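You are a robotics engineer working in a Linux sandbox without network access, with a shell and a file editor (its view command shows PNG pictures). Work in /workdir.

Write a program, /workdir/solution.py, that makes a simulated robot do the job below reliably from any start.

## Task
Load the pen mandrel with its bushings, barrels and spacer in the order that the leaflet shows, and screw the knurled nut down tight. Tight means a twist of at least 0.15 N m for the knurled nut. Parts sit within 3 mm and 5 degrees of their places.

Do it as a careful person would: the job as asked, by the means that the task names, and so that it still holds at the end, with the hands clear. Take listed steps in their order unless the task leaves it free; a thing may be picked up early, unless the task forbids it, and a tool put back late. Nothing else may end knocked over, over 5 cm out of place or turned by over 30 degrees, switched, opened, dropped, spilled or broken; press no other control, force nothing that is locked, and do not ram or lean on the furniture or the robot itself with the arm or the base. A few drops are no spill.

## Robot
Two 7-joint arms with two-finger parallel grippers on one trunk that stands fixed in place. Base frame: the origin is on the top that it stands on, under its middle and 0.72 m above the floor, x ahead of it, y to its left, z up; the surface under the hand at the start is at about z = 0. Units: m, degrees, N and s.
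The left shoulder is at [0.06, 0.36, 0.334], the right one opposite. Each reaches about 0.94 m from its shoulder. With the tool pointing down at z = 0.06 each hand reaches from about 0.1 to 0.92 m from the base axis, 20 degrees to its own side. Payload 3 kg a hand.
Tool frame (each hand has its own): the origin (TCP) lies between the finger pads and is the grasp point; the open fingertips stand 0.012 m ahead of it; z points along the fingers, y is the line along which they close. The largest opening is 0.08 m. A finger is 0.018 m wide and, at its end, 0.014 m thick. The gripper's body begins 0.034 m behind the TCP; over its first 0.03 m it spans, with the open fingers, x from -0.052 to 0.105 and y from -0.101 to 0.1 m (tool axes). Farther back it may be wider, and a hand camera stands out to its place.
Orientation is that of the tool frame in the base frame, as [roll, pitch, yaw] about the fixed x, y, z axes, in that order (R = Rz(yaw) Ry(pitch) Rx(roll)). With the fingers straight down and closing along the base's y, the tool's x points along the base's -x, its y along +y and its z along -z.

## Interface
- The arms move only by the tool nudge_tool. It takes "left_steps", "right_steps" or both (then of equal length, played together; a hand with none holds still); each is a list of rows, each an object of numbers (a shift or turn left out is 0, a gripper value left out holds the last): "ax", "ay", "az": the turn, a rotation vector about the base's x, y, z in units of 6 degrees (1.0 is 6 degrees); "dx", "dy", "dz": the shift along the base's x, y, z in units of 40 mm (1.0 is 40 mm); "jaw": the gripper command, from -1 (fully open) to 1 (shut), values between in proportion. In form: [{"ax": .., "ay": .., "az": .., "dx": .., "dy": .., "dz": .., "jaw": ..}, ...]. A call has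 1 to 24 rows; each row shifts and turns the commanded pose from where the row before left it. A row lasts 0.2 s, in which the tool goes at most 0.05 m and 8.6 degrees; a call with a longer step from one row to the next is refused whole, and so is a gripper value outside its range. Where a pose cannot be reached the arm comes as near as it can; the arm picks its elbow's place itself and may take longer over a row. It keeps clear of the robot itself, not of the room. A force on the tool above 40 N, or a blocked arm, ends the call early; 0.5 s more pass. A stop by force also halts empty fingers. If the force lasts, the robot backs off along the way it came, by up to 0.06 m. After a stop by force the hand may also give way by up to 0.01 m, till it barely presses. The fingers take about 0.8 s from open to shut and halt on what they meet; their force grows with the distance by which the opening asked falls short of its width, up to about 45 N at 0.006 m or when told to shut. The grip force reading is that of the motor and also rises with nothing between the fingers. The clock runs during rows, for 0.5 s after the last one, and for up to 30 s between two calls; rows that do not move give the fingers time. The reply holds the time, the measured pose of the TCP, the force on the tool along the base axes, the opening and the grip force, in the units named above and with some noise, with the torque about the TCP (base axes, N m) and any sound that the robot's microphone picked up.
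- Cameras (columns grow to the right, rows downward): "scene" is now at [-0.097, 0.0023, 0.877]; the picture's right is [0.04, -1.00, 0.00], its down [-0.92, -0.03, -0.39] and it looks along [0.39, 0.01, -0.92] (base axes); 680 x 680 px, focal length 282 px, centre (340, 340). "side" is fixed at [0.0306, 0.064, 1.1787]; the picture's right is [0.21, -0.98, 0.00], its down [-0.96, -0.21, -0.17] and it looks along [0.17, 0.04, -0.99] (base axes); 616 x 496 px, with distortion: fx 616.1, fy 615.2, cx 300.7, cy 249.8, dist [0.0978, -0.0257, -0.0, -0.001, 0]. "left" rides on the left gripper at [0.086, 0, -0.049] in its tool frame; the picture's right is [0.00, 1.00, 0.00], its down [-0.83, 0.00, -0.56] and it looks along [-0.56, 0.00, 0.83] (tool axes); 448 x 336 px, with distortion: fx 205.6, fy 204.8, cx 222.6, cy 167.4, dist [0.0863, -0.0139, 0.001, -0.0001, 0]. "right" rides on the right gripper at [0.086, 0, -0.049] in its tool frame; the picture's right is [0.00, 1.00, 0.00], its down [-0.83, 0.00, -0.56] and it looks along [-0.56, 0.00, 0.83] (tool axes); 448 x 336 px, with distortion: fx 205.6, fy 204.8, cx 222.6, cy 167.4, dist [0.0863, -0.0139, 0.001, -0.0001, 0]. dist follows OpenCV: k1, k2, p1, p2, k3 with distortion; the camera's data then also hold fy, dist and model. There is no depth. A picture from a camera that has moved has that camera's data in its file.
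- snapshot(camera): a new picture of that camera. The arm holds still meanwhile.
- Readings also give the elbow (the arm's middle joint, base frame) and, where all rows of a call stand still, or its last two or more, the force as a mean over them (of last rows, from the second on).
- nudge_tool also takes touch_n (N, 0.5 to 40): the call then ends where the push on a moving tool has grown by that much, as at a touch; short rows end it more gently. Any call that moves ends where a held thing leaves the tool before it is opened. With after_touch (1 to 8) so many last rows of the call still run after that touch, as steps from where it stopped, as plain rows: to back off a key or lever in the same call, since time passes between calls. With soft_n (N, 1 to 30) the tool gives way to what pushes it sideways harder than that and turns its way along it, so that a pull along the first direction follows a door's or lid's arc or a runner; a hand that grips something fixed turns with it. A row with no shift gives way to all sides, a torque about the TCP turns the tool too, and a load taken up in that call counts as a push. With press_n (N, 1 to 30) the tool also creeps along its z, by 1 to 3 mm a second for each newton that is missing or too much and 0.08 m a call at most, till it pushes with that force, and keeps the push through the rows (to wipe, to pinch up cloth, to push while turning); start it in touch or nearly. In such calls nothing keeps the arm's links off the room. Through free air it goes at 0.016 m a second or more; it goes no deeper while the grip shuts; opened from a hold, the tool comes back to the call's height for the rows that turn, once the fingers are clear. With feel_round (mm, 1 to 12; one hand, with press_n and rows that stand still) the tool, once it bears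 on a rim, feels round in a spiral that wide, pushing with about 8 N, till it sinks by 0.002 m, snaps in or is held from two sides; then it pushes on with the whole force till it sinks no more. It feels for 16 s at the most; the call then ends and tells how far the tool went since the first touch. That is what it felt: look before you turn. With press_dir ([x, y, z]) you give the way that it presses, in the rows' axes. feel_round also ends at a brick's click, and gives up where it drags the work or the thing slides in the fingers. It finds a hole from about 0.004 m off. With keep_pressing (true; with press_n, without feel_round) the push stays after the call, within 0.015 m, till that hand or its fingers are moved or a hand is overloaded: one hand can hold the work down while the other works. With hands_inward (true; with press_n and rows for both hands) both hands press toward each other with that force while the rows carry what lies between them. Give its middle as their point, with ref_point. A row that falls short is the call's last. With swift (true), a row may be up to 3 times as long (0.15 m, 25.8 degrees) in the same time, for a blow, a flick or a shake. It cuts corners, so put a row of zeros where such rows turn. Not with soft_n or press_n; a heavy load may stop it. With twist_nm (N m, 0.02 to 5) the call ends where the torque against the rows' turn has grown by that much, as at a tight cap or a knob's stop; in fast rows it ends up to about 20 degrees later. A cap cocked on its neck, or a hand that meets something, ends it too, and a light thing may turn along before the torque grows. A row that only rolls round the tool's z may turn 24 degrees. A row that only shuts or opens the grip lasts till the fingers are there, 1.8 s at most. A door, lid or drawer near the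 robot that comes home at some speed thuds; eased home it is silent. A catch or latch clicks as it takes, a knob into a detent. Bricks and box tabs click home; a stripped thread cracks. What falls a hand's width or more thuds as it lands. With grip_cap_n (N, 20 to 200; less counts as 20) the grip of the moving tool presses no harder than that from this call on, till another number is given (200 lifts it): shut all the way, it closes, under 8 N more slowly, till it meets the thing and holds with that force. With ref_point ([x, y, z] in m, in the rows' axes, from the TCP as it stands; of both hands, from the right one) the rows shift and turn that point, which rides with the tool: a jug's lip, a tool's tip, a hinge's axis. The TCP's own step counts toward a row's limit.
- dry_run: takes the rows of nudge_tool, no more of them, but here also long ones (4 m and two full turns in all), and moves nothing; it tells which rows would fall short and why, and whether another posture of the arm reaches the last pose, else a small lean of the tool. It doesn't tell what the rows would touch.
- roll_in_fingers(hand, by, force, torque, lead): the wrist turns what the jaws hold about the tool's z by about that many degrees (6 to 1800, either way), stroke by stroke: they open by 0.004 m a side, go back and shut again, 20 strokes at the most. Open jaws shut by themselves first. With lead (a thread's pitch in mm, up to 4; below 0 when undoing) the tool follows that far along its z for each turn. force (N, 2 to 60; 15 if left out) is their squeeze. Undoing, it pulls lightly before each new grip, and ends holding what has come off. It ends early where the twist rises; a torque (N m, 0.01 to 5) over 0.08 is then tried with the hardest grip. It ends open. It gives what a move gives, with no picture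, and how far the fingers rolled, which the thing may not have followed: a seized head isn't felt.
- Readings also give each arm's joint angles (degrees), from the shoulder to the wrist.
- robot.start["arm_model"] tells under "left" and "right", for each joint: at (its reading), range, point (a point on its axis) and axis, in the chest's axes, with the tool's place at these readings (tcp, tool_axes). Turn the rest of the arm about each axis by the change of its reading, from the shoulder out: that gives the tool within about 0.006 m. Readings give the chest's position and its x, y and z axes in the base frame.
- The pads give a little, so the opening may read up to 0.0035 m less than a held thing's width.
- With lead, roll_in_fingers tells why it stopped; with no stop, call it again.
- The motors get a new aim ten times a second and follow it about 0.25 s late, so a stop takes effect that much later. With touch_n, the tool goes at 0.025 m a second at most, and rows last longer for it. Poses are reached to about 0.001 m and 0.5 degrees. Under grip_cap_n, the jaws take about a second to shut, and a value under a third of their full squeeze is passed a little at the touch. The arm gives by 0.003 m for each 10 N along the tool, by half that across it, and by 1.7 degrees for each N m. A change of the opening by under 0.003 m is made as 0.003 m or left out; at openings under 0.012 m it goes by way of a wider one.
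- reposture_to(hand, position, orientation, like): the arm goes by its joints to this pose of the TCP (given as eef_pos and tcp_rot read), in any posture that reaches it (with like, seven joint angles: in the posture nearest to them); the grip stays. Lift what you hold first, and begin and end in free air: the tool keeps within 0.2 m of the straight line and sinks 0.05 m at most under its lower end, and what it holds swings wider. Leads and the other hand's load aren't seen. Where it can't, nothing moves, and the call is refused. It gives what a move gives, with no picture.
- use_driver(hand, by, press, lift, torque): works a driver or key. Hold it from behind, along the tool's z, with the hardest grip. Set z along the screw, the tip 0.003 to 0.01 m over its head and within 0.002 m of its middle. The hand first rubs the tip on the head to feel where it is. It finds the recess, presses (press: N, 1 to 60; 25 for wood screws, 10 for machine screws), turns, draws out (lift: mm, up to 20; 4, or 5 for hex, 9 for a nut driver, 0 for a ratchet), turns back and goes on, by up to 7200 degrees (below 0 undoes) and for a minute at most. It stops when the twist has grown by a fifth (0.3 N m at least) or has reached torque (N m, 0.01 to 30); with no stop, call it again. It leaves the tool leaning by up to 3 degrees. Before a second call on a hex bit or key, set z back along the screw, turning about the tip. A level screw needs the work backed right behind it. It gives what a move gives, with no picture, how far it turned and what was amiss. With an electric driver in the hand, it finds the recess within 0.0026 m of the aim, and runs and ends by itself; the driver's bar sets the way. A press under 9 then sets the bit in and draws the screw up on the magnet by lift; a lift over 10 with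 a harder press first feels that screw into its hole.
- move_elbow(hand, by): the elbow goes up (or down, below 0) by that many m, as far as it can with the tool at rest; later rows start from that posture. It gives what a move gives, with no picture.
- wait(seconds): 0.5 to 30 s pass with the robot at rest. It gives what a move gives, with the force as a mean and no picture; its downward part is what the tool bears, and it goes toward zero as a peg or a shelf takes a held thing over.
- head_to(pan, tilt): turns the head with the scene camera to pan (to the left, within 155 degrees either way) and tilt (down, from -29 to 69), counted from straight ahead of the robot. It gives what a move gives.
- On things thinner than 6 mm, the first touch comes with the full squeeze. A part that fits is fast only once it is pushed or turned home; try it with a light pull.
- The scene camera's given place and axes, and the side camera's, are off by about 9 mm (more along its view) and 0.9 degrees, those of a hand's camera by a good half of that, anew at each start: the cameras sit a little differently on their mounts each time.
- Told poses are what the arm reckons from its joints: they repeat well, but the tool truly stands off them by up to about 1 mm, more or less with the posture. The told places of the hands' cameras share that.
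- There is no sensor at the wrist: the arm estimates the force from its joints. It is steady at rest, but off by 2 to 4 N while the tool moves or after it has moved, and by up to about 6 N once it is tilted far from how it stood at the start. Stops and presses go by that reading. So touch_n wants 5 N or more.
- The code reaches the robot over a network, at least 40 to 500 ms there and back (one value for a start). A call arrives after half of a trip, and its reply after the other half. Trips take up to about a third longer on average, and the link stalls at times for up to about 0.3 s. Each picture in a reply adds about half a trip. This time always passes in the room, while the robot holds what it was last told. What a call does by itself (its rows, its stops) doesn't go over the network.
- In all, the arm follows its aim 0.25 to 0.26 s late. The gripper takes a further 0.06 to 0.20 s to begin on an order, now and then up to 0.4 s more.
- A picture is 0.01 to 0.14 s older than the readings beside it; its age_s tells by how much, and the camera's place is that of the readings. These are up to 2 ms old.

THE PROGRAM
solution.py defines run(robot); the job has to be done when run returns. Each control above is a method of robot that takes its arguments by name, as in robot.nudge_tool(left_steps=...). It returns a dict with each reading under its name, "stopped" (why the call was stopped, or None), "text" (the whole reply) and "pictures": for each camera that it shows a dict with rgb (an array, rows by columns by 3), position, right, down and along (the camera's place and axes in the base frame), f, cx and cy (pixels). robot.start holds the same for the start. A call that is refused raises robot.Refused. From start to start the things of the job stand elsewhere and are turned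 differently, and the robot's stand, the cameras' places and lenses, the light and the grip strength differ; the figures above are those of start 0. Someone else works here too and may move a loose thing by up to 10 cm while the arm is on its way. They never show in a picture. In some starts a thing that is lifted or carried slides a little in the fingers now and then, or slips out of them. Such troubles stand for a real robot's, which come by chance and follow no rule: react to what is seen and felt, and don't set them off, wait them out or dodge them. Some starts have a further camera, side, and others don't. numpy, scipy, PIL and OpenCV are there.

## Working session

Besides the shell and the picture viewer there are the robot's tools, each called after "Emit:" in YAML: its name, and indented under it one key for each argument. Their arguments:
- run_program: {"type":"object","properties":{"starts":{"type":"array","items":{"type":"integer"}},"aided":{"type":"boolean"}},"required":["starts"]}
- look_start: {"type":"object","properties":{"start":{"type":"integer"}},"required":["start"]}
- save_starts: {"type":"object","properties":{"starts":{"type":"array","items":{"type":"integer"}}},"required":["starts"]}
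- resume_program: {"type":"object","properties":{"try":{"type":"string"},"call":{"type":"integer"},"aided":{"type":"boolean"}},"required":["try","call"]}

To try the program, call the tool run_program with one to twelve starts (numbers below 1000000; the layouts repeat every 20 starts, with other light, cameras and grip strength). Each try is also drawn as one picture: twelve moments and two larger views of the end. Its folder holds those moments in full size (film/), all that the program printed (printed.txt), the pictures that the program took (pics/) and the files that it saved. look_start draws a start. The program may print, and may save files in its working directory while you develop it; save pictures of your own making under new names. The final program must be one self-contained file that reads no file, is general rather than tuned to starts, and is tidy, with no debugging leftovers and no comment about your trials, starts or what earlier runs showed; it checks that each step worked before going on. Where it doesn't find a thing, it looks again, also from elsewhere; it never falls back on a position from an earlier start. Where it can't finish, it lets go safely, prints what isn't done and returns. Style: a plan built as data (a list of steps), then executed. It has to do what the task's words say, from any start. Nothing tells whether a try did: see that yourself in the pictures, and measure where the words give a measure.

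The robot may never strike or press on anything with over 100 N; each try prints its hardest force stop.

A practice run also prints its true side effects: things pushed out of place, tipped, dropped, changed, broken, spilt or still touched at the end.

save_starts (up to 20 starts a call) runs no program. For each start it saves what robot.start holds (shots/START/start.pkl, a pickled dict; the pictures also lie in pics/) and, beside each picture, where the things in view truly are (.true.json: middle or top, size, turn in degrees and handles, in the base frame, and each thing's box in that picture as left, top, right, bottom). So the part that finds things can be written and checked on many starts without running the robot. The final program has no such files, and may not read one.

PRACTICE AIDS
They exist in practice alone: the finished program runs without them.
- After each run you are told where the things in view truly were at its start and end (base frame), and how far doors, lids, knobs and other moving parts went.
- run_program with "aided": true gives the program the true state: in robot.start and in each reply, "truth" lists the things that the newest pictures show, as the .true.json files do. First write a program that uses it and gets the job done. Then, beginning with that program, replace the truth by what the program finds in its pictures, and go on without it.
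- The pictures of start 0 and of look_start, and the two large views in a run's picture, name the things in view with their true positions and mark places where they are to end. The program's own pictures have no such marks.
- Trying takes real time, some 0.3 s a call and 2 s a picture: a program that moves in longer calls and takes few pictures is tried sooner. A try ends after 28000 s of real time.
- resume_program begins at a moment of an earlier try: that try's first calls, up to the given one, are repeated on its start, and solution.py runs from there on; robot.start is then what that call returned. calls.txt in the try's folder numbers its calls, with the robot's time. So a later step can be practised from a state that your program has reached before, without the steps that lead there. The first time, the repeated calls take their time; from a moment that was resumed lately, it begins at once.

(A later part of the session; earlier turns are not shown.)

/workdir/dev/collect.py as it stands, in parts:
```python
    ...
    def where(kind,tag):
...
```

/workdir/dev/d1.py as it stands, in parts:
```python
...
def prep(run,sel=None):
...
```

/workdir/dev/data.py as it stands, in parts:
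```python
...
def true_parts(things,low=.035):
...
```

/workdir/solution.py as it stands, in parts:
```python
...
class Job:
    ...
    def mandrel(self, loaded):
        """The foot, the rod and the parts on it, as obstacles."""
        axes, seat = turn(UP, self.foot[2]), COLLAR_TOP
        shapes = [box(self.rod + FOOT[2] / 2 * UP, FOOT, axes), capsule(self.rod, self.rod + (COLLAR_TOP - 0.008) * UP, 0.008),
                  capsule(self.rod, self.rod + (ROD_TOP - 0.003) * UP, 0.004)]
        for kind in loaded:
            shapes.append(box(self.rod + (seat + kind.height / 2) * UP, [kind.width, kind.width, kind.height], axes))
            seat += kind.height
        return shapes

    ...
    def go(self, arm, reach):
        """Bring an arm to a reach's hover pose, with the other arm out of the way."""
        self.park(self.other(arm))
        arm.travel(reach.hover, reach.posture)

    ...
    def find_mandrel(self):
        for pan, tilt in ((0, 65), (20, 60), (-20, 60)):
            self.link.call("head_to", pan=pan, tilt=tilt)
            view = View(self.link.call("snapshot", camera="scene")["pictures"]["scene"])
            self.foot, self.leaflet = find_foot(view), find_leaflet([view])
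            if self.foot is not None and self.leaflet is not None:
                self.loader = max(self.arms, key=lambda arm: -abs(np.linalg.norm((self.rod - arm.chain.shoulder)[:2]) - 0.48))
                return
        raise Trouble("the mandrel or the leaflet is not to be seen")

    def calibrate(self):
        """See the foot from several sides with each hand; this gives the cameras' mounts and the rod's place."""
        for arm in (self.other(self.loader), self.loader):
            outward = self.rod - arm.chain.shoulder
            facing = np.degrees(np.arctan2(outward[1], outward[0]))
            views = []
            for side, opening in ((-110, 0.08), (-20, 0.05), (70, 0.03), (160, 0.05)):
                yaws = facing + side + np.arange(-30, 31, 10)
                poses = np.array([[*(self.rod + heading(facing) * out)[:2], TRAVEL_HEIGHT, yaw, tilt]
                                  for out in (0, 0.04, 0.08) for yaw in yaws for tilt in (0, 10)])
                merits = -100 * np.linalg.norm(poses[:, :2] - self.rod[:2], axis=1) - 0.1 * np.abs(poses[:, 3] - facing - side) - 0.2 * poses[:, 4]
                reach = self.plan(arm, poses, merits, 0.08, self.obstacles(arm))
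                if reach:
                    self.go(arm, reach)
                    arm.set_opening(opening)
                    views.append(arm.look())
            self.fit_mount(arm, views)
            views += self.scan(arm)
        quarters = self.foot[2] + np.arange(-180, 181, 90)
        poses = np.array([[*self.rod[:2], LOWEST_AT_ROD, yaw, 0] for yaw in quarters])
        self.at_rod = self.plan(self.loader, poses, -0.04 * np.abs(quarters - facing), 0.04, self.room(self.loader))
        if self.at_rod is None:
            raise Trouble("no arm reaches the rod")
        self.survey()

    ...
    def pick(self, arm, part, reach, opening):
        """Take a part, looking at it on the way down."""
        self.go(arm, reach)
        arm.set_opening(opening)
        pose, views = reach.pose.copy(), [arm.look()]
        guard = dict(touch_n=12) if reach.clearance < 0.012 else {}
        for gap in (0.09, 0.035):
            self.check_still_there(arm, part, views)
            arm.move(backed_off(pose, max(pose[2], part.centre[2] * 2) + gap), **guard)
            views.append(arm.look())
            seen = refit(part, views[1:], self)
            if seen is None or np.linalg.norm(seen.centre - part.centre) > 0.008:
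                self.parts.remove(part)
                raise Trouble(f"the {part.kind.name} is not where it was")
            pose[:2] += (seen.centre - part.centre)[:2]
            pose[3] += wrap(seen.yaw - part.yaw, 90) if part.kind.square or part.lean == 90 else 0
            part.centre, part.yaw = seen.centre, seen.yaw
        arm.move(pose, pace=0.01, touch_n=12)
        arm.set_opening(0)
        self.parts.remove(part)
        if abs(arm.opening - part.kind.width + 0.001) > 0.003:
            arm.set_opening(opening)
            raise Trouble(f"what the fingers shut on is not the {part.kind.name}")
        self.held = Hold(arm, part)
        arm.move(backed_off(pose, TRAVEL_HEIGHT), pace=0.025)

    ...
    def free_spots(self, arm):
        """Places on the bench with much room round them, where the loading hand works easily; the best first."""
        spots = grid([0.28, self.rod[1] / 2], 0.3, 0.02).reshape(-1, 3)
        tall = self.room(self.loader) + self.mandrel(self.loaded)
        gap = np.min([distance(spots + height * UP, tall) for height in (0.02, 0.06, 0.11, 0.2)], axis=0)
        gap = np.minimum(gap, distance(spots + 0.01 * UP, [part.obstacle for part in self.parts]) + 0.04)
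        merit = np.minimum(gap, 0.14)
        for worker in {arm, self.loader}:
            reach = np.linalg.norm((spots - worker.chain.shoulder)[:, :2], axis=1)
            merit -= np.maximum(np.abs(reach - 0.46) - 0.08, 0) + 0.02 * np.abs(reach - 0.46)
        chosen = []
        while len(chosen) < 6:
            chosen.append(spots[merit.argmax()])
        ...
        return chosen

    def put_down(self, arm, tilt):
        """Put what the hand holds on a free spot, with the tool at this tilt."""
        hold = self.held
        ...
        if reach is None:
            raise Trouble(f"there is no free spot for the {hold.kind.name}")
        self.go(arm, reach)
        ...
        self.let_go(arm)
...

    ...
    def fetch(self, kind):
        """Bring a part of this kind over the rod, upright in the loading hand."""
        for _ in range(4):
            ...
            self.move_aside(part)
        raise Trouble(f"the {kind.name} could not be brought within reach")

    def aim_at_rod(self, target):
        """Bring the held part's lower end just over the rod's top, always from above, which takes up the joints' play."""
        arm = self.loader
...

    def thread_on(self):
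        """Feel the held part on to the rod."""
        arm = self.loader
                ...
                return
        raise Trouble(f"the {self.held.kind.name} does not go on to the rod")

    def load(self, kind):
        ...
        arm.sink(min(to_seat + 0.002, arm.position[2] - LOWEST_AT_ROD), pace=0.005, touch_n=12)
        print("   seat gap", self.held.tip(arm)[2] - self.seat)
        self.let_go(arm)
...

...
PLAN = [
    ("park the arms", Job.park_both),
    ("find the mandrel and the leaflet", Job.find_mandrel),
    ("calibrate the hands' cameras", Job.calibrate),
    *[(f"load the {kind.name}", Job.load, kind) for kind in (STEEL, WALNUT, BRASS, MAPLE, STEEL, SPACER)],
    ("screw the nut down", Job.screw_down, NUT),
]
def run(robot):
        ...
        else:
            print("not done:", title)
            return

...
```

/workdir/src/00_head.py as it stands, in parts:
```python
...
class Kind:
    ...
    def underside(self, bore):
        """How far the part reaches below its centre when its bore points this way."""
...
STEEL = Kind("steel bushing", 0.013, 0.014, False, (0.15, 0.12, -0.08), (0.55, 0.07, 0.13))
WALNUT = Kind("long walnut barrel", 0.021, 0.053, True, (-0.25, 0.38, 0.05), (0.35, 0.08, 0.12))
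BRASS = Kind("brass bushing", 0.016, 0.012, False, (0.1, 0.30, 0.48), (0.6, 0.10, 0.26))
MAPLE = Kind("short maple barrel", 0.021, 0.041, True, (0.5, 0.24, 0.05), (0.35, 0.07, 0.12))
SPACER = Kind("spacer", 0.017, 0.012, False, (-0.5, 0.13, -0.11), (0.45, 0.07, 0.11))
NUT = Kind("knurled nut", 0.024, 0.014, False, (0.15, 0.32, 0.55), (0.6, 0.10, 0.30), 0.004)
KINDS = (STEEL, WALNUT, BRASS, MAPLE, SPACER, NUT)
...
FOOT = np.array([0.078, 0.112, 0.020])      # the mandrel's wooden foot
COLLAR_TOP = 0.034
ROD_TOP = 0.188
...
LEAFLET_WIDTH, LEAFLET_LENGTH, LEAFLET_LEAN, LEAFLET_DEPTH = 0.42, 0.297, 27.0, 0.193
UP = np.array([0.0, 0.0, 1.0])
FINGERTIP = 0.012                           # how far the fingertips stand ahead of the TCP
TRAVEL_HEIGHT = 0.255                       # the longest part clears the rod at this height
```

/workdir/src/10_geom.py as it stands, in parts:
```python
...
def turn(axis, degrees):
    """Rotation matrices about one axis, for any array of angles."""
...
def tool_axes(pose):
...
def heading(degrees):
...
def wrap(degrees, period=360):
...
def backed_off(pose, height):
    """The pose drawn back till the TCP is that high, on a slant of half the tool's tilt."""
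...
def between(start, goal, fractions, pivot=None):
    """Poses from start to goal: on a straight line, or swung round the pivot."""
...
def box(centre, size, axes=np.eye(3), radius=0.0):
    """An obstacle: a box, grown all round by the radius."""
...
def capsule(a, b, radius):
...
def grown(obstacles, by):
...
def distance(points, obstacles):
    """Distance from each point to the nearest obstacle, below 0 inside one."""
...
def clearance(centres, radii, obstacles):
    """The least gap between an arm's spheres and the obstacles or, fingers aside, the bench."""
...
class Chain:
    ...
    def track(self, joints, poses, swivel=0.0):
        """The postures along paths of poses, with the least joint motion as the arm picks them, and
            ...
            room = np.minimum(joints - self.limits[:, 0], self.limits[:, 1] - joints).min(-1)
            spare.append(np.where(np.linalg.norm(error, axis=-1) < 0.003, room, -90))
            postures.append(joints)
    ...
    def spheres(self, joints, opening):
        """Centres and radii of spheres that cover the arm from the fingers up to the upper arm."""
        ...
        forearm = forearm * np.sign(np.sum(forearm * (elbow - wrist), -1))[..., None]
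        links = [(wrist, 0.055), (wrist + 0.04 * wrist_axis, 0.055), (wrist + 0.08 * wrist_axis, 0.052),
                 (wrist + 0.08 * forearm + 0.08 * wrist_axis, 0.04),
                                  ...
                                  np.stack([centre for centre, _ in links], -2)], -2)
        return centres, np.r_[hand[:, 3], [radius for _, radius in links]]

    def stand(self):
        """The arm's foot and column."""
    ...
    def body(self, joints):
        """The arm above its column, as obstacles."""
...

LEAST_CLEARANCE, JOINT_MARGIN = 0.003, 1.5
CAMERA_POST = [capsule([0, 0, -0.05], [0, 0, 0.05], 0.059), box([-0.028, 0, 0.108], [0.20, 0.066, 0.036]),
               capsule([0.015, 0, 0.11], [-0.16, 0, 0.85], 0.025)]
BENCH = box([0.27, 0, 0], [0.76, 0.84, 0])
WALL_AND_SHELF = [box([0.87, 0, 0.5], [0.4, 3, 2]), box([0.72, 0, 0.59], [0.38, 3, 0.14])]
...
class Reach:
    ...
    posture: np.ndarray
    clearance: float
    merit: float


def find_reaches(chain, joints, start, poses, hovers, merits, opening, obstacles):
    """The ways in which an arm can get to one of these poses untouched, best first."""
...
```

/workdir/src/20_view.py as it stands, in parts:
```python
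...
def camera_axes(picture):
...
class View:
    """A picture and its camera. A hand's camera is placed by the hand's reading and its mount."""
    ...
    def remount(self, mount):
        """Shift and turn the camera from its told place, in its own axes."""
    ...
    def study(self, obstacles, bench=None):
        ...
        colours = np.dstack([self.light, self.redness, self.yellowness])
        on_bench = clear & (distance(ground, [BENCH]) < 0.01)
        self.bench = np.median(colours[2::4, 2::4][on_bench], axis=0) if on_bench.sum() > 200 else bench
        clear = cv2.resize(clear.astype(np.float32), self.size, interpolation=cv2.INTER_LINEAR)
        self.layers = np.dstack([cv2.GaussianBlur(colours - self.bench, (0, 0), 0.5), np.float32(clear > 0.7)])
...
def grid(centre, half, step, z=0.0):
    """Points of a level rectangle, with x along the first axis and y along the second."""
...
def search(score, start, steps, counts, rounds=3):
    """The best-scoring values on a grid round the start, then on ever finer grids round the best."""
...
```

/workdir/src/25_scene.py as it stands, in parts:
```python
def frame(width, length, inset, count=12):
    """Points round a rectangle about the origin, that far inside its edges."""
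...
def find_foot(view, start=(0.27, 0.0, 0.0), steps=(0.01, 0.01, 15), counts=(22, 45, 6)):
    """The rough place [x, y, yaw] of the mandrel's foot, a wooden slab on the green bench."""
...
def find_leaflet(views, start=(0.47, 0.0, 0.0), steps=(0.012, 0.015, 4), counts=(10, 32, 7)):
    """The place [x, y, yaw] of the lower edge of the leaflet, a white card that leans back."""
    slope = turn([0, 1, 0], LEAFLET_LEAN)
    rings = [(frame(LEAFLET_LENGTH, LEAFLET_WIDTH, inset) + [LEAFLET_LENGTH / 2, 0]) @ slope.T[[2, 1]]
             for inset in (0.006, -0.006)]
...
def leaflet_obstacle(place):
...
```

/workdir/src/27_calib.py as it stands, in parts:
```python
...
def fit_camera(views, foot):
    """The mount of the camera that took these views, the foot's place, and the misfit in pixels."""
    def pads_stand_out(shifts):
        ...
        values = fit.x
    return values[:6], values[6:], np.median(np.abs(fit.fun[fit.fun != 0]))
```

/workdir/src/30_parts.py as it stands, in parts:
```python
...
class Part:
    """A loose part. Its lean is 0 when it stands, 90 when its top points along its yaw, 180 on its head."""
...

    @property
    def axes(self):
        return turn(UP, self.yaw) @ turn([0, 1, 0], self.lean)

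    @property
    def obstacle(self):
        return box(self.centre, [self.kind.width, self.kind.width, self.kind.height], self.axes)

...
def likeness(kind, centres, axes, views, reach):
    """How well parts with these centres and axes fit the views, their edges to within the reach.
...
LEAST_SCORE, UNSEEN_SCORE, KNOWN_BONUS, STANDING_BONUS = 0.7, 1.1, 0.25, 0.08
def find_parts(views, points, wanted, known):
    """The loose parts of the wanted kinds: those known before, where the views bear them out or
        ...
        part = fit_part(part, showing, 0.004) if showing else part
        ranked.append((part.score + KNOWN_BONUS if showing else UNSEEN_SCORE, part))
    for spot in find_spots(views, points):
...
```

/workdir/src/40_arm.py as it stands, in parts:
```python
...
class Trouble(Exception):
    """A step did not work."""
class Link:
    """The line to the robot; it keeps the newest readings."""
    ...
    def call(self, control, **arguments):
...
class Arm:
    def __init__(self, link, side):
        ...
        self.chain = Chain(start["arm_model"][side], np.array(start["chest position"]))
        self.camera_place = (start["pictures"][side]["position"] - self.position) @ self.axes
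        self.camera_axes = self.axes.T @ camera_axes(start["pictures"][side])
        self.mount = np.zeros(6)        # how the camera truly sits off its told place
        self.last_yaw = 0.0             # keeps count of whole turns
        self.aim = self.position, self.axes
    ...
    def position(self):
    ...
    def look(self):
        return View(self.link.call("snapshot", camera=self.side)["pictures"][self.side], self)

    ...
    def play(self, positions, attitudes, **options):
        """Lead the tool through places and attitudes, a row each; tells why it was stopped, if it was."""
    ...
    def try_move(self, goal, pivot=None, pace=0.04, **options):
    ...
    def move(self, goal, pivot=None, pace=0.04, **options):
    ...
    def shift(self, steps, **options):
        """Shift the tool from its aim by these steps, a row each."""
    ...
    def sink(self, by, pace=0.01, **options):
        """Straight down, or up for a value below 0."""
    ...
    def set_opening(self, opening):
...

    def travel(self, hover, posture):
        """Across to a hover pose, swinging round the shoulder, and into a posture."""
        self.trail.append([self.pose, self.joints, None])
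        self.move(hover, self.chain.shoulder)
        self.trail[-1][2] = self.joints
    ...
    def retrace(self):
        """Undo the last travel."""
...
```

```bash
cd /workdir; python - <<'EOF'
p='/workdir/src/10_geom.py'; s=open(p).read()
s=s.replace('''        links = [(wrist, 0.055), (wrist + 0.04 * wrist_axis, 0.055), (wrist + 0.08 * wrist_axis, 0.052),''','''        flange = tcp - 0.2 * tool[..., 2]
        links = [((wrist + flange) / 2, 0.054), (wrist, 0.055),
                 (wrist + 0.04 * wrist_axis, 0.055), (wrist + 0.08 * wrist_axis, 0.052),''')
s=s.replace("[radius for _, radius in links]]","[radius + 0.006 for _, radius in links]]")
s=s.replace("capsule([0.015, 0, 0.11], [-0.16, 0, 0.85], 0.025)]","capsule([0.015, 0, 0.11], [-0.16, 0, 0.85], 0.025), capsule([-0.02, 0, 0.25], [-0.16, 0, 0.85], 0.045)]")
s=s.replace('''            spare.append(np.where(np.linalg.norm(error, axis=-1) < 0.003, room, -90))''','''            room = np.minimum(room, ELBOW_SWING - np.degrees(np.arcsin(np.abs(axes[..., 3, 2]))))
            spare.append(np.where(np.linalg.norm(error, axis=-1) < 0.003, room, -90))''')
s=s.replace("LEAST_CLEARANCE, JOINT_MARGIN = 0.003, 1.5\n","LEAST_CLEARANCE, JOINT_MARGIN = 0.003, 2.0\nELBOW_SWING = 32        # with its elbow swung out farther, an arm does not keep to the planned posture\n")
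s=s.replace("    clearance: float\n    merit: float\n","    clearance: float\n    merit: float\n    from_parking: bool = False\n")
open(p,'w').write(s)
p='/workdir/src/30_parts.py'; s=open(p).read()
s=s.replace("part.score + KNOWN_BONUS if showing","part.score + KNOWN_BONUS / len(showing) ** 2 if showing")
open(p,'w').write(s)
p='/workdir/src/40_arm.py'; s=open(p).read()
s=s.replace("        self.last_yaw = 0.0 ","        self.bench = None               # the bench's colour in its camera\n        self.last_yaw = 0.0 ")
s=s.replace("    def travel(self, hover, posture):","    def travel(self, hover, posture, pace=0.04):").replace("self.move(hover, self.chain.shoulder)","self.move(hover, self.chain.shoulder, pace)")
open(p,'w').write(s)
EOF
cat > src/45_grasps.py <<'EOF'


# ------------------------------------------------------------------------------------------
# Grasps
# ------------------------------------------------------------------------------------------

def lowest_tcp(tilt):
    """The height of the TCP over a surface at which the fingertips just clear it."""
    return FINGERTIP * np.cos(np.radians(tilt)) + 0.009 * np.abs(np.sin(np.radians(tilt))) + 0.0015


@dataclass
class Grasps:
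    """Ways to take a part: the hand's poses, and the tilt at which each would put it down again."""
    poses: np.ndarray
    merits: np.ndarray
    put_tilts: np.ndarray
    opening: float


def straight_grasps(part):
    """Grasps from straight above on a standing part, the only kind that goes on to the rod."""
    kind = part.kind
    yaws = part.yaw + np.arange(-450, 451, 90) if kind.square else np.arange(-360, 360, 10.0)
    depths = (0.012, 0.002) if kind.square else (kind.height - lowest_tcp(0),)
    poses = np.array([[*part.centre[:2], part.centre[2] + kind.height / 2 - depth, yaw, 0] for depth in depths for yaw in yaws])
    return Grasps(poses, -500 * (poses[:, 2] - poses[0, 2]), 0 * poses[:, 4], kind.width + 0.013)


def any_grasps(part):
    """Grasps at any tilt; on a fallen part, those that can stand it up again are preferred."""
    kind, lying = part.kind, 0 < part.lean < 180
    if lying or kind.square:
        faces, skews = part.yaw + np.arange(-540, 541, 180 if lying else 90), (0, -12, 12, -24, 24)
    else:
        faces, skews = np.arange(-360, 360, 10.0), (0,)
    face, skew, tilt, aside = [values.ravel() for values in np.meshgrid(faces, skews, np.arange(-40, 61, 10.0), (0, -0.004, 0.004))]
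    lean = part.lean * (np.cos(np.radians(face - part.yaw)) if lying else 1)
    period = 360 if kind.hub else 180
    lowest_put = -40 if kind.square else -30
    choices = np.stack([tilt - lean + turns * period for turns in (-1, 0, 1)])
    askew = np.abs(choices - np.clip(choices, lowest_put, 50))
    upright, askew = np.take_along_axis(choices, askew.argmin(0)[None], 0)[0], askew.min(0)
    put = np.clip(upright, lowest_put, 50)
    stands = askew <= 11
    useful = stands | ((part.lean == 180) & (np.abs(put - tilt) >= 80))
    top = part.axes[:, 2] * (np.sign(lean * (tilt - put)) if lying else np.ones_like(tilt))[:, None]
    places = part.centre + top * (kind.height / 2 - 0.008 if kind.square and not lying else 0.010 * kind.square)
    places = places + heading(face) * aside[:, None]
    places[:, 2] = np.maximum(places[:, 2], part.floor + lowest_tcp(tilt) + 0.004 * (part.floor > 0.01))
    merits = -0.1 * np.abs(tilt) - 0.3 * np.abs(skew) - 1500 * np.abs(aside) - 35 * ~useful
    width = kind.width * (1.32 if kind.square else 1)
    return Grasps(np.c_[places, face + skew, tilt], merits, np.where(useful, put, tilt), width + 0.012)


class Hold:
    """A part as it sits in an arm's fingers: its centre and axes in the tool frame."""

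    def __init__(self, arm, part):
        self.arm, self.kind = arm, part.kind
        self.centre = (part.centre - arm.position) @ arm.axes * [1, 0, 1]
        self.axes = arm.axes.T @ part.axes
        if part.kind.square or part.lean == 90:
            flat = np.abs(self.axes[1]).argmax()    # the pads bring one of its axes into line
            line = self.axes[:, flat] * np.sign(self.axes[1, flat])
            self.axes = Rotation.align_vectors([[0, 1, 0]], [line])[0].as_matrix() @ self.axes

    @property
    def lost(self):
        return self.arm.opening < self.kind.width / 2

    @property
    def tip(self):
        """The middle of the part's lower end."""
        return self.arm.position + self.arm.axes @ (self.centre - self.axes[:, 2] * self.kind.height / 2)

    def let_fall(self):
        """The part as it would come to rest on the bench from here."""
        centre, axes = self.arm.position + self.arm.axes @ self.centre, self.arm.axes @ self.axes
        lean = 90 * round(np.degrees(np.arccos(np.clip(axes[2, 2], -1, 1))) / 90)
        ahead = axes[:, 2 if lean == 90 else 0]
        centre[2] = (self.kind.width if lean == 90 else self.kind.height) / 2
        return Part(self.kind, centre, np.degrees(np.arctan2(ahead[1], ahead[0])), lean * (lean == 90 or self.kind.hub > 0))

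    def has_slid(self):
        """Look whether the part has slid in the fingers, and if so, take its new place there."""
        view = self.arm.look().study([], self.arm.bench)
        down = -view.tool[2] * [1, 0, 1]
        aside = np.cross(down, [0, 1, 0])

        def moved(slides):
            return (self.centre + slides[..., :1] * down + slides[..., 1:2] * aside,
                    turn([0, 1, 0], slides[..., 2]) @ self.axes)

        def score(slides):
            centres, axes = moved(slides)
            return (likeness(self.kind, view.tcp + centres @ view.tool.T, view.tool @ axes, [view], 0.0007)
                    - np.abs(slides) @ [3, 30, 0.004])

        slide, self.score = search(score, [0.004, 0, 0], [0.001, 0.001, 5], [12, 2, 4], 2)
        self.slide = slide
        if np.hypot(*slide[:2]) < 0.0025 and abs(slide[2]) < 7:
            return False
        self.centre, self.axes = moved(slide)
        return True
EOF
python - <<'EOF'
p='/workdir/src/30_parts.py'; s=open(p).read()
s=s.replace('''    @property
    def obstacle(self):''','''    @property
    def floor(self):
        """The height of what it rests on."""
        return self.centre[2] - self.kind.underside(self.axes[:, 2])

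    @property
    def obstacle(self):''')
open(p,'w').write(s)
p='/workdir/src/20_view.py'; s=open(p).read()
s=s.replace('''        on_bench = clear & (distance(ground, [BENCH]) < 0.01)
        self.bench = np.median(colours[2::4, 2::4][on_bench], axis=0) if on_bench.sum() > 200 else bench
''','''        on_bench = colours[2::4, 2::4][clear & (distance(ground, [BENCH]) < 0.01)]
        self.bench = np.median(on_bench, axis=0) if bench is None or (obstacles and len(on_bench) > 1000) else bench
''')
open(p,'w').write(s)
EOF
cat > src/50_job.py <<'EOF'


# ------------------------------------------------------------------------------------------
# The job
# ------------------------------------------------------------------------------------------

ORDER = (STEEL, WALNUT, BRASS, MAPLE, STEEL, SPACER, NUT)       # as the leaflet shows it
LOWEST_AT_ROD = 0.160                                           # lower down, the rod meets the palm
CARRYING_PACE = 0.022                                           # metres a row
NEAR_LOOKS = ((0.15, 0.0), (0.35, 0.0), (0.35, 0.25), (0.18, 0.20))     # on the left, and mirrored
FAR_LOOKS = ((0.30, 0.45), (0.52, 0.42), (0.52, 0.20), (0.0, 0.16), (0.30, 0.65), (0.08, 0.58))
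PECKS = [(0, 0)] + [(radius * np.cos(angle), radius * np.sin(angle)) for radius, count in ((0.0013, 6), (0.0026, 12))
                    for angle in np.arange(count) * 2 * np.pi / count]


class Job:
    def __init__(self, robot):
        self.link = Link(robot)
        self.arms = [Arm(self.link, "left"), Arm(self.link, "right")]
        self.loader = None      # the arm that works at the rod
        self.at_rod = None      # its pose there
        self.foot = None        # [x, y, yaw] of the mandrel
        self.leaflet = None     # [x, y, yaw] of the leaflet's lower edge
        self.parts = []         # the loose parts
        self.loaded = []        # the kinds on the rod, from below
        self.held = None        # the part in the fingers
        self.views = []         # the views from which the cameras were calibrated
        self.aimed = None       # the arm and the pose of the reach under way
        self.failed = []        # the reaches that did not work

    # -- getting about ---------------------------------------------------------------------

    @property
    def rod(self):
        return self.foot * [1, 1, 0]

    @property
    def seat(self):
        return COLLAR_TOP + sum(kind.height for kind in self.loaded)

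    def other(self, arm):
        return self.arms[arm is self.arms[0]]

    def facing(self, arm, points):
        outward = points[..., :2] - arm.chain.shoulder[:2]
        return np.degrees(np.arctan2(outward[..., 1], outward[..., 0]))

    def mandrel(self, loaded):
        """The foot, the rod and the parts on it, as obstacles."""
        axes, seat = turn(UP, self.foot[2]), COLLAR_TOP
        shapes = [box(self.rod + FOOT[2] / 2 * UP, FOOT, axes), capsule(self.rod, self.rod + (COLLAR_TOP - 0.008) * UP, 0.009),
                  capsule(self.rod, self.rod + (ROD_TOP - 0.003) * UP, 0.004)]
        for kind in loaded:
            shapes.append(box(self.rod + (seat + kind.height / 2) * UP, [kind.width, kind.width, kind.height], axes))
            seat += kind.height
        return shapes

    def room(self, arm):
        """What this arm must keep clear of, but for the mandrel and the parts; the other arm is parked."""
        other = self.other(arm)
        return (CAMERA_POST + WALL_AND_SHELF + arm.chain.stand() + other.chain.stand()
                + other.chain.body(other.parked) + [leaflet_obstacle(self.leaflet)])

    def obstacles(self, arm, but=None):
        return self.room(arm) + self.mandrel(self.loaded) + [part.obstacle for part in self.parts if part is not but]

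    def plan(self, arm, poses, merits, opening, obstacles, detour=True):
        """The best reach of an arm to one of these poses, from where it is or by way of its parking place."""
        twist = np.abs(poses[:, 3] - self.facing(arm, poses))
        merits = merits - 0.01 * twist
        for failed_arm, pose in self.failed:
            merits = merits - 12 * (failed_arm is arm) * (np.abs(poses - pose) < [0.02, 0.02, 0.02, 25, 15]).all(1)
        usable = np.flatnonzero(twist < 205)
        poses, hovers = poses[usable], backed_off(poses[usable], np.maximum(poses[usable, 2], TRAVEL_HEIGHT))
        reaches = find_reaches(arm.chain, arm.joints, arm.pose, poses, hovers, merits[usable], opening, obstacles)[:1]
        if detour and arm.trail and not (reaches and reaches[0].merit > -10):
            reaches += [replace(reach, merit=reach.merit - 3, from_parking=True) for reach in
                        find_reaches(arm.chain, arm.parked, arm.parking, poses, hovers, merits[usable], opening, obstacles)]
        best = max(reaches, key=lambda reach: reach.merit, default=None)
        return best and replace(best, choice=usable[best.choice])

    def go(self, arm, reach):
        """Bring an arm to a reach's hover pose, with the other arm out of the way."""
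        self.park(self.other(arm))
        if reach.from_parking:
            self.park(arm)
        self.aimed = arm, reach.pose
        arm.travel(reach.hover, reach.posture, CARRYING_PACE if self.held else 0.04)

    def park(self, arm):
        """Bring an arm to its parking place, if need be by the way that it came."""
        while arm.trail:
            reach = self.plan(arm, arm.parking[None], 0, arm.opening, self.obstacles(arm), detour=False)
            if reach:
                arm.travel(arm.parking, arm.parked, CARRYING_PACE if self.held else 0.04)
                arm.trail.clear()
            else:
                arm.retrace()

    def park_both(self):
        for arm in self.arms:
            arm.travel(arm.parking, arm.parked)
            arm.trail.clear()

    # -- finding things --------------------------------------------------------------------

    def find_mandrel(self):
        for pan, tilt in ((0, 65), (20, 60), (-20, 60)):
            self.link.call("head_to", pan=pan, tilt=tilt)
            view = View(self.link.call("snapshot", camera="scene")["pictures"]["scene"])
            self.foot, self.leaflet = find_foot(view), find_leaflet([view])
            if self.foot is not None and self.leaflet is not None:
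                self.loader = min(self.arms, key=lambda arm: abs(np.linalg.norm((self.rod - arm.chain.shoulder)[:2]) - 0.48))
                return
        raise Trouble("the mandrel or the leaflet is not to be seen")

    def calibrate(self):
        """See the foot from several sides with each hand; this gives the cameras' mounts and the rod's place."""
        self.views = []
        for arm in (self.other(self.loader), self.loader):
            facing, views = self.facing(arm, self.rod), []
            for side, opening in ((-110, 0.08), (-20, 0.05), (70, 0.03), (160, 0.05)):
                poses = np.array([[*(self.rod + heading(facing) * out)[:2], TRAVEL_HEIGHT, facing + side + off, tilt]
                                  for out in (0, 0.04, 0.08) for off in range(-30, 31, 10) for tilt in (0, 10)])
                merits = (-100 * np.linalg.norm(poses[:, :2] - self.rod[:2], axis=1)
                          - 0.1 * np.abs(poses[:, 3] - facing - side) - 0.2 * poses[:, 4])
                reach = self.plan(arm, poses, merits, 0.08, grown(self.obstacles(arm), 0.015))
                if reach:
                    self.go(arm, reach)
                    arm.set_opening(opening)
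                    views.append(arm.look())
            self.fit_mount(arm, views)
            views += self.scan(arm, NEAR_LOOKS)
            self.fit_mount(arm, views)
            self.views += [(arm, view) for view in views]
        quarters = self.foot[2] + np.arange(-180, 181, 90)
        poses = np.array([[*self.rod[:2], LOWEST_AT_ROD, yaw, 0] for yaw in quarters])
        reach = self.plan(self.loader, poses, -0.04 * np.abs(quarters - facing), 0.04, self.room(self.loader))
        if reach is None:
            raise Trouble("no arm reaches the rod")
        self.at_rod = reach.pose

    def fit_mount(self, arm, views):
        """Fit an arm's camera to its views, and take the places of the foot and the leaflet from them."""
        fit = fit_camera(views, self.foot)
        if fit is None:
            raise Trouble(f"the {arm.side} hand's camera does not show the mandrel's foot well")
        arm.mount, self.foot = fit
        views = [view.remount(arm.mount) for view in views] + [view for _, view in self.views]
        leaflet = find_leaflet(views, self.leaflet, (0.006, 0.008, 2), (8, 13, 5))
        self.leaflet = self.leaflet if leaflet is None else leaflet

    def study(self, arm, view, more=()):
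        arm.bench = view.study(self.room(arm) + self.mandrel(self.loaded) + list(more), arm.bench).bench
        return view

    def look(self, arm):
        return self.study(arm, arm.look())

    def scan(self, arm, points):
        """Views of these points on the bench, mirrored to the arm's side, as far as it can give them."""
        views = []
        for x, y in points:
            poses = np.array([[x, y * np.sign(arm.chain.shoulder[1]), 0, yaw, tilt]
                              for yaw in range(-240, 241, 30) for tilt in (30, 20, 10, 0)], float)
            camera, along = tool_axes(poses) @ arm.camera_place, tool_axes(poses) @ arm.camera_axes[:, 2]
            poses[:, :3] += along * ((TRAVEL_HEIGHT + camera[:, 2:]) / along[:, 2:]) - camera
            reach = self.plan(arm, poses, 0.1 * poses[:, 4], 0.08, self.obstacles(arm))
            if reach:
                self.go(arm, reach)
                arm.set_opening(0.08)
                views.append(self.look(arm))
        return views

    def missing(self):
        """The kinds of the loose parts whose places are not known."""
        kinds = list(ORDER[len(self.loaded):])
        for part in self.parts:
            kinds.remove(part.kind)
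        return kinds

    def update(self, views):
        """Bring the list of loose parts up to date with these views."""
        self.parts = find_parts(views, grid([0.27, 0], [0.40, 0.75], 0.002, 0.01), ORDER[len(self.loaded):], self.parts)

    def look_closer(self, sightings):
        """Seek what is missing close beside the known parts, and on the mandrel's foot."""
        for on_foot in (False, True):
            if self.missing():
                for arm, view in sightings:
                    view.study(self.room(arm) + self.mandrel(self.loaded)[on_foot:] + [part.obstacle for part in self.parts], arm.bench)
                points = grid(self.rod, FOOT[:2] / 2, 0.002, FOOT[2] + 0.01) if on_foot else grid([0.27, 0], [0.40, 0.75], 0.002, 0.01)
                self.parts += find_parts([view for _, view in sightings], points, self.missing(), [])
        for arm, view in sightings:
            self.study(arm, view)

    def find_all(self):
        self.update([self.study(arm, view) for arm, view in self.views])
        self.look_closer(self.views)
        self.seek(lambda: not self.missing())

    def seek(self, found):
        """Look over the bench, ever farther afield, till what is sought is found."""
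        sightings = []
        first = self.aimed[0] if self.aimed else self.loader
        for arm, points in ((first, NEAR_LOOKS), (self.other(first), NEAR_LOOKS), (self.other(first), FAR_LOOKS), (first, FAR_LOOKS)):
            if found():
                return
            sightings += [(arm, view) for view in self.scan(arm, points)]
            self.update([view for _, view in sightings])
            self.look_closer(sightings)
        if not found():
            raise Trouble(f"not to be seen: {', '.join(kind.name for kind in self.missing())}")

    def follow(self, part, views):
        """The part as these views show it, if it is still there."""
        self.update(views)
        for seen in self.parts:
            if seen.kind is part.kind and seen.lean == part.lean and np.linalg.norm(seen.centre - part.centre) < 0.007:
                if part.lean != 90 or abs(wrap(seen.yaw - part.yaw, 360 if part.kind.hub else 180)) < 30:
                    return seen
        raise Trouble(f"the {part.kind.name} is not as it was last seen")

    # -- handling parts --------------------------------------------------------------------

    def check_way_down(self, arm, pose, opening, part):
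        postures, spare = arm.chain.track(arm.joints, between(arm.pose, pose, np.linspace(0, 1, 9)[1:]))
        if spare.min() < -5 or clearance(*arm.chain.spheres(postures, opening), self.obstacles(arm, part)).min() < 0:
            raise Trouble(f"the way down to the {part.kind.name} is not free")

    def pick(self, arm, part, reach, opening):
        """Take a part, looking at it on the way down, and lift it."""
        self.go(arm, reach)
        arm.set_opening(opening)
        pose, views = reach.pose.copy(), []
        for gap in (0.09, 0.035, None):
            views.append(self.look(arm))
            seen = self.follow(part, views)
            pose[:2] += (seen.centre - part.centre)[:2]
            pose[3] += wrap(seen.yaw - part.yaw, 90) if part.kind.square or part.lean == 90 else 0
            part = seen
            self.check_way_down(arm, pose, opening, part)
            if gap:
                guard = dict(touch_n=12) if reach.clearance < 0.012 else {}
                arm.move(backed_off(pose, max(pose[2], 2 * part.centre[2] - part.floor) + gap), **guard)
        arm.move(pose, pace=0.01, touch_n=12)
        arm.set_opening(0)
        self.parts.remove(part)
        if abs(arm.opening - part.kind.width + 0.001) > 0.002:
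            arm.set_opening(opening)
            raise Trouble(f"what the fingers shut on is not the {part.kind.name}")
        self.held = Hold(arm, part)
        arm.move(backed_off(pose, TRAVEL_HEIGHT), pace=CARRYING_PACE)

    def check_hold(self):
        if self.held.lost or self.held.has_slid():
            raise Trouble(f"the {self.held.kind.name} has moved in the fingers")

    def free_spots(self, arm):
        """Places on the bench with much room round them, where the loading hand works easily; the best first."""
        spots = grid([0.3, self.rod[1] / 2], [0.18, 0.3], 0.02).reshape(-1, 3)
        tall = self.room(self.loader) + self.mandrel(self.loaded)
        gap = np.min([distance(spots + height * UP, tall) for height in (0.02, 0.06, 0.11, 0.2)], axis=0)
        gap = np.minimum(gap, distance(spots + 0.01 * UP, [part.obstacle for part in self.parts]) * 1.8)
        merit = np.minimum(gap, 0.13)
        for worker in {arm, self.loader}:
            off = np.abs(np.linalg.norm((spots - worker.chain.shoulder)[:, :2], axis=1) - 0.46)
            merit -= np.maximum(off - 0.08, 0) + 0.02 * off
        chosen = []
        while len(chosen) < 6:
            chosen.append(spots[merit.argmax()])
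            merit[np.linalg.norm(spots - chosen[-1], axis=1) < 0.05] = -np.inf
        return chosen

    def put_down(self, tilt):
        """Put what the hand holds on a free spot, with the tool at this tilt."""
        hold, arm = self.held, self.held.arm

        def resting(spot, yaw):
            pose = np.array([*spot, yaw, tilt])
            centre, axes = tool_axes(pose) @ hold.centre, tool_axes(pose) @ hold.axes
            pose[:2] -= centre[:2]
            pose[2] = max(hold.kind.underside(axes[:, 2]) - centre[2], lowest_tcp(tilt) - 0.0005)
            return pose

        spots, yaws = self.free_spots(arm), np.arange(-330, 331, 15.0)
        poses = np.array([resting(spot, yaw) for spot in spots for yaw in yaws])
        merits = -3.0 * np.repeat(np.arange(len(spots)), len(yaws))
        reach = self.plan(arm, poses, merits, hold.kind.width + 0.013, grown(self.obstacles(arm), 0.005))
        if reach is None:
            raise Trouble(f"there is no free spot for the {hold.kind.name}")
        self.go(arm, reach)
        arm.move(backed_off(reach.pose, reach.pose[2] + 0.035), pace=CARRYING_PACE)
        hold.has_slid()
        pose = resting(spots[reach.choice // len(yaws)], reach.pose[3])
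        arm.try_move(pose, pace=0.005, touch_n=8)
        self.let_go()
        self.parts.append(hold.let_fall())
        arm.move(backed_off(pose, pose[2] + 0.06), pace=0.02)
        views = [self.look(arm)]
        arm.move(reach.hover)
        self.update(views + [self.look(arm)])

    def let_go(self):
        self.held.arm.set_opening(self.held.kind.width + 0.013)
        self.held = None

    def move_aside(self, part):
        """Put a part upright where the loading hand can take it from above; tells whether a hand reached it."""
        grasps = any_grasps(part)
        options = [(self.plan(arm, grasps.poses, grasps.merits, grasps.opening, self.obstacles(arm, part)), arm) for arm in self.arms]
        options = [(reach.merit + 3 * (arm is self.loader), reach, arm) for reach, arm in options if reach]
        if options:
            _, reach, arm = max(options, key=lambda option: option[0])
            self.pick(arm, part, reach, grasps.opening)
            self.put_down(grasps.put_tilts[reach.choice])
        return bool(options)

    def straight_reach(self, part, obstacles):
        """The loading hand's reach to take a part for the rod, if it has one with room to spare."""
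        if part.lean or part.floor > 0.01:
            return None
        grasps = straight_grasps(part)
        reach = self.plan(self.loader, grasps.poses, grasps.merits, grasps.opening, obstacles)
        return reach if reach and reach.clearance > 0.007 and reach.merit > -22 else None

    def make_room(self):
        """Move parts away from the rod that would be hard to take once it is loaded."""
        for kind in KINDS:
            for part in [part for part in self.parts if part.kind is kind]:
                stack = ORDER[:len(ORDER) - 1 - ORDER[::-1].index(kind)]
                if part in self.parts and np.linalg.norm((part.centre - self.rod)[:2]) < 0.11:
                    if not self.straight_reach(part, self.room(self.loader) + self.mandrel(stack)):
                        self.move_aside(part)

    def fetch(self, kind):
        """Bring a part of this kind over the rod, upright in the loading hand."""
        for _ in range(5):
            self.seek(lambda: any(part.kind is kind for part in self.parts))
            parts = [part for part in self.parts if part.kind is kind]
            options = [(self.straight_reach(part, self.obstacles(self.loader, part)), part) for part in parts]
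            reach, part = max(options, key=lambda option: option[0].merit if option[0] else -np.inf)
            if reach:
                self.pick(self.loader, part, reach, kind.width + 0.013)
                self.check_hold()
                self.go_to_rod()
                self.check_hold()
                return
            neighbours = [other for other in self.parts if other is not part and np.linalg.norm(other.centre - part.centre) < 0.1]
            neighbours.sort(key=lambda other: np.linalg.norm(other.centre - part.centre))
            if not any(self.move_aside(other) for other in parts + neighbours):
                raise Trouble(f"neither hand reaches the {kind.name}")
        raise Trouble(f"the {kind.name} could not be brought within reach")

    # -- at the rod ------------------------------------------------------------------------

    def go_to_rod(self):
        reach = self.plan(self.loader, self.at_rod[None], 0, 0.04, self.room(self.loader))
        if reach is None:
            raise Trouble("the way to the rod is not free")
        self.go(self.loader, reach)

    def aim_at_rod(self, target):
        """Bring the held part's lower end just over the rod's top, always from above, which takes up the joints' play."""
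        for _ in range(4):
            miss = (target - self.held.tip) * [1, 1, 0]
            drop = self.held.tip[2] - (ROD_TOP + 0.004)
            if np.linalg.norm(miss) < 0.0003 and abs(drop) < 0.0015:
                break
            lift = max(0.010 - drop, 0.0)
            stopped = self.loader.shift([lift * UP, miss] + [-(lift + drop) / 4 * UP] * 4, touch_n=12)
            if stopped:
                raise Trouble(f"the {self.held.kind.name} did not get over the rod: {stopped}")

    def thread_on(self):
        """Feel the held part on to the rod."""
        for offset in PECKS:
            self.aim_at_rod(self.rod + self.loader.axes[:, :2] @ offset)
            self.loader.sink(0.010, pace=0.002, touch_n=10)
            self.check_hold()
            if self.held.tip[2] < ROD_TOP - 0.004:
                return
        raise Trouble(f"the {self.held.kind.name} does not go on to the rod")

    def view_stack(self):
        """A view from the side of the place on the rod where the next part belongs."""
        arm = self.loader
        yaws = self.at_rod[3] + np.arange(-120, 121, 30)
        poses = np.array([[*(self.rod + 0.075 * heading(yaw))[:2], max(self.seat + 0.06, 0.11), yaw, 0] for yaw in yaws])
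        reach = self.plan(arm, poses, -0.03 * np.abs(yaws - self.at_rod[3]), 0.05, self.obstacles(arm))
        if reach is None:
            raise Trouble("there is no room to look at the rod")
        self.go(arm, reach)
        arm.move(reach.pose)
        view = self.look(arm)
        arm.move(reach.hover)
        return view

    def load(self, kind):
        arm = self.loader
        self.fetch(kind)
        self.thread_on()
        arm.sink(min(self.held.tip[2] - self.seat + 0.002, arm.position[2] - LOWEST_AT_ROD), pace=0.005, touch_n=12)
        print("   seat gap", self.held.tip[2] - self.seat)
        self.let_go()
        arm.move(backed_off(self.at_rod, TRAVEL_HEIGHT))
        self.view_stack()
        self.loaded.append(kind)

    def screw_down(self, kind):
        self.view_stack()
        self.fetch(kind)
        print("CHECKPOINT", repr(dict(foot=self.foot.tolist(), leaflet=self.leaflet.tolist(), at_rod=self.at_rod.tolist(), side=self.loader.side,
              mount=self.loader.mount.tolist(), bench=self.loader.bench.tolist(), centre=self.held.centre.tolist(), axes=self.held.axes.tolist(),
              camera_place=self.loader.camera_place.tolist(), camera_axes=self.loader.camera_axes.tolist())))

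    def recover(self):
        """Get the hands up and empty after a trouble, and look what has become of things."""
        arm = self.aimed[0] if self.aimed else None
        if arm is None:
            return
        self.link.call("wait", seconds=2)
        if self.held and self.held.lost:
            self.let_go()
        elif not self.held:
            self.failed.append(self.aimed)
        if arm.position[2] < TRAVEL_HEIGHT - 0.005:
            arm.move(backed_off(arm.pose, TRAVEL_HEIGHT), pace=CARRYING_PACE)
        if self.held:
            self.put_down(arm.pose[4])
        elif arm.bench is not None:
            self.update([self.look(arm)])


PLAN = [
    ("park the arms", Job.park_both),
    ("find the mandrel and the leaflet", Job.find_mandrel),
    ("calibrate the hands' cameras", Job.calibrate),
    ("find the parts", Job.find_all),
    ("make room round the rod", Job.make_room),
    *[(f"load the {kind.name}", Job.load, kind) for kind in ORDER[:-1]],
    ("screw the nut down", Job.screw_down, NUT),
]


def run(robot):
    job = Job(robot)
    for title, action, *arguments in PLAN:
        print("STEP", title)
        for attempt in range(8):
            try:
                if attempt:
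                    job.recover()
                action(job, *arguments)
                break
            except Trouble as trouble:
                print("TROUBLE", trouble)
        else:
            print("not done:", title)
            return
EOF
python - <<'EOF'
p='/workdir/src/27_calib.py'; s=open(p).read()
s=s.replace("    return values[:6], values[6:], np.median(np.abs(fit.fun[fit.fun != 0]))","    misfit = np.abs(fit.fun[fit.fun != 0])\n    return (values[:6], values[6:]) if len(misfit) > 120 and np.median(misfit) < 0.3 else None")
s=s.replace("the foot's place, and the misfit in pixels.","and the foot's place; None if they don't fit.")
open(p,'w').write(s)
p='/workdir/src/25_scene.py'; s=open(p).read()
s=s.replace("+ [LEAFLET_LENGTH / 2, 0]) @ slope.T[[2, 1]]","+ [LEAFLET_LENGTH / 2, 0]) @ slope.T[[2, 1]]")
open(p,'w').write(s)
EOF
cat > dev/t7.py <<'EOF'
from d1 import *
rng=np.random.default_rng(1)
for run in RUNS:
    job,V,study=prep(run); n=[i for i,v in enumerate(V) if v.who=='pick'][0]; out=[]
    for W in (V[:3],V[:4],V[:8],V[:n]):
        t=time.time(); r=find_leaflet(W,job.leaflet+rng.uniform(-1,1,3)*[.035,.08,6],(0.006, 0.008, 2), (8, 13, 5)); out.append(None if r is None else ((r-job.leaflet)*[1e3,1e3,1]).round(0))
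    print(run,*out,'%.1fs'%(time.time()-t))
    for v in V:
        if v.r['held'] and v.tcp[2]>.2:
            T=[p for p in true_parts(v.truth,1) if np.linalg.norm(p.centre-v.tcp)<.05]
            if not T or T[0].lean>5 or v.tool[2,2]>-.99: continue
            p=T[0]; b=study(V[n-1]).bench
            arm=types.SimpleNamespace(position=v.tcp,axes=v.tool,look=lambda:v,bench=b)
            rep=[]
            for dz in (0,.004,.009):
                h=Hold(arm,replace(p,lean=0,centre=p.centre+dz*UP)); s=h.has_slid(); rep.append('%s %s %.2f'%(s,(h.slide*[1e3,1e3,1]).round(1),h.score))
            print('    ',v.n,p.kind.name[:6],' | '.join(rep))
EOF
python dev/t7.py
```

```text
008_start0 [ 9.  6. -0.] [ 6.  5. -1.] [ 4.  0. -0.] [ 4.  3. -1.] 0.6s
008_start1 [ 2. -1. -0.] [ 3. -1. -0.] [ 2. -1.  0.] [ 3. -1. -0.] 0.6s
     66 steel  False [0. 0. 2.] 1.11 | True [4. 0. 2.] 1.10 | True [9. 0. 2.] 1.08
009_start2 [ 4.  1. -0.] [ 3.  2. -0.] [ 3.  1. -0.] [ 2.  1. -0.] 0.5s
     66 steel  False [0.4 0.8 3. ] 1.25 | True [4.4 0.8 3. ] 1.24 | True [9.4 0.8 3. ] 1.22
     69 steel  False [ 0.6  0.2 -5. ] 0.49 | True [ 4.6  0.2 -5. ] 0.48 | True [ 9.6  0.2 -5. ] 0.46
     96 long w False [0.4 1.8 0. ] 1.06 | True [4.4 1.8 0. ] 1.05 | True [9.4 1.8 0. ] 1.04
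     98 long w False [0.4 1.4 0. ] 1.28 | True [4.4 1.4 0. ] 1.27 | True [9.4 1.4 0. ] 1.25
     123 brass  False [1. 2. 3.] 0.79 | True [5. 2. 3.] 0.77 | True [10.  2.  3.] 0.76
     127 brass  False [0. 0. 5.] 1.08 | True [4. 0. 5.] 1.07 | True [9. 0. 5.] 1.06
     182 steel  True [ -1.8   1.2 -17. ] 0.64 | False [ 2.4 -0.2 -5. ] 0.62 | True [ 7.4 -0.2 -5. ] 0.61
     184 steel  False [-0.2 -0.2  2. ] 0.73 | True [ 3.8 -0.2  2. ] 0.72 | True [ 8.8 -0.2  2. ] 0.71
     207 spacer False [0.6 0.6 3. ] 1.09 | True [4.6 0.6 3. ] 1.08 | True [9.6 0.6 3. ] 1.07
     210 spacer False [0.6 0.6 3. ] 1.14 | True [4.6 0.6 3. ] 1.13 | True [9.6 0.6 3. ] 1.11
     234 knurle False [0.6 1.2 2. ] 1.48 | True [ 3.8 -0.2  3. ] 1.46 | True [ 8.8 -0.2  3. ] 1.45
     237 knurle False [-0.6 -0.2  3. ] 1.34 | True [ 3.4 -0.2  3. ] 1.33 | True [ 8.4 -0.2  3. ] 1.31
009_start3 [ 3. -2.  1.] [2. 1. 0.] [2. 0. 0.] [2. 1. 0.] 0.6s
009_start6 [ 4. -0.  0.] [4. 1. 0.] [ 1. -1. -0.] [3. 0. 0.] 0.5s
009_start8 [ 3. -2.  1.] [ 2. -1.  1.] [ 2. -0.  1.] [1. 0. 0.] 0.5s
009_start11 [4. 0. 0.] [ 4.  0. -0.] [ 3.  2. -0.] [ 3. -0.  0.] 0.5s
     87 long w False [0.  0.4 0. ] 1.12 | True [4.  0.4 0. ] 1.11 | True [9.  0.4 0. ] 1.09
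009_start13 [4. 2. 0.] [4. 3. 0.] [3. 3. 0.] [3. 0. 0.] 0.5s
     98 long w False [0.8 1.8 2. ] 1.05 | True [4.8 1.8 2. ] 1.04 | True [9.8 1.8 2. ] 1.02
     100 long w False [0.  1.4 0. ] 1.24 | True [4.  1.4 0. ] 1.22 | True [9.  1.4 0. ] 1.21
009_start15 [ 4. -1.  0.] [ 4. -1.  0.] [ 3. -0. -0.] [ 3. -1.  0.] 0.6s
     96 long w False [1.4 0.4 0. ] 0.99 | True [5.4 0.4 0. ] 0.98 | True [10.4  0.4  0. ] 0.97
009_start19 [ 2. -1.  0.] [ 3. -0. -0.] [ 3. -0.  0.] [ 3. -1.  0.] 0.5s
     62 steel  False [-0.4  0.2  2. ] 1.08 | True [ 3.4 -0.2  3. ] 1.07 | True [8.6 0.2 2. ] 1.05
     64 steel  False [0.  1.4 3. ] 0.96 | True [4.  1.4 3. ] 0.95 | True [9.  1.4 3. ] 0.93
```

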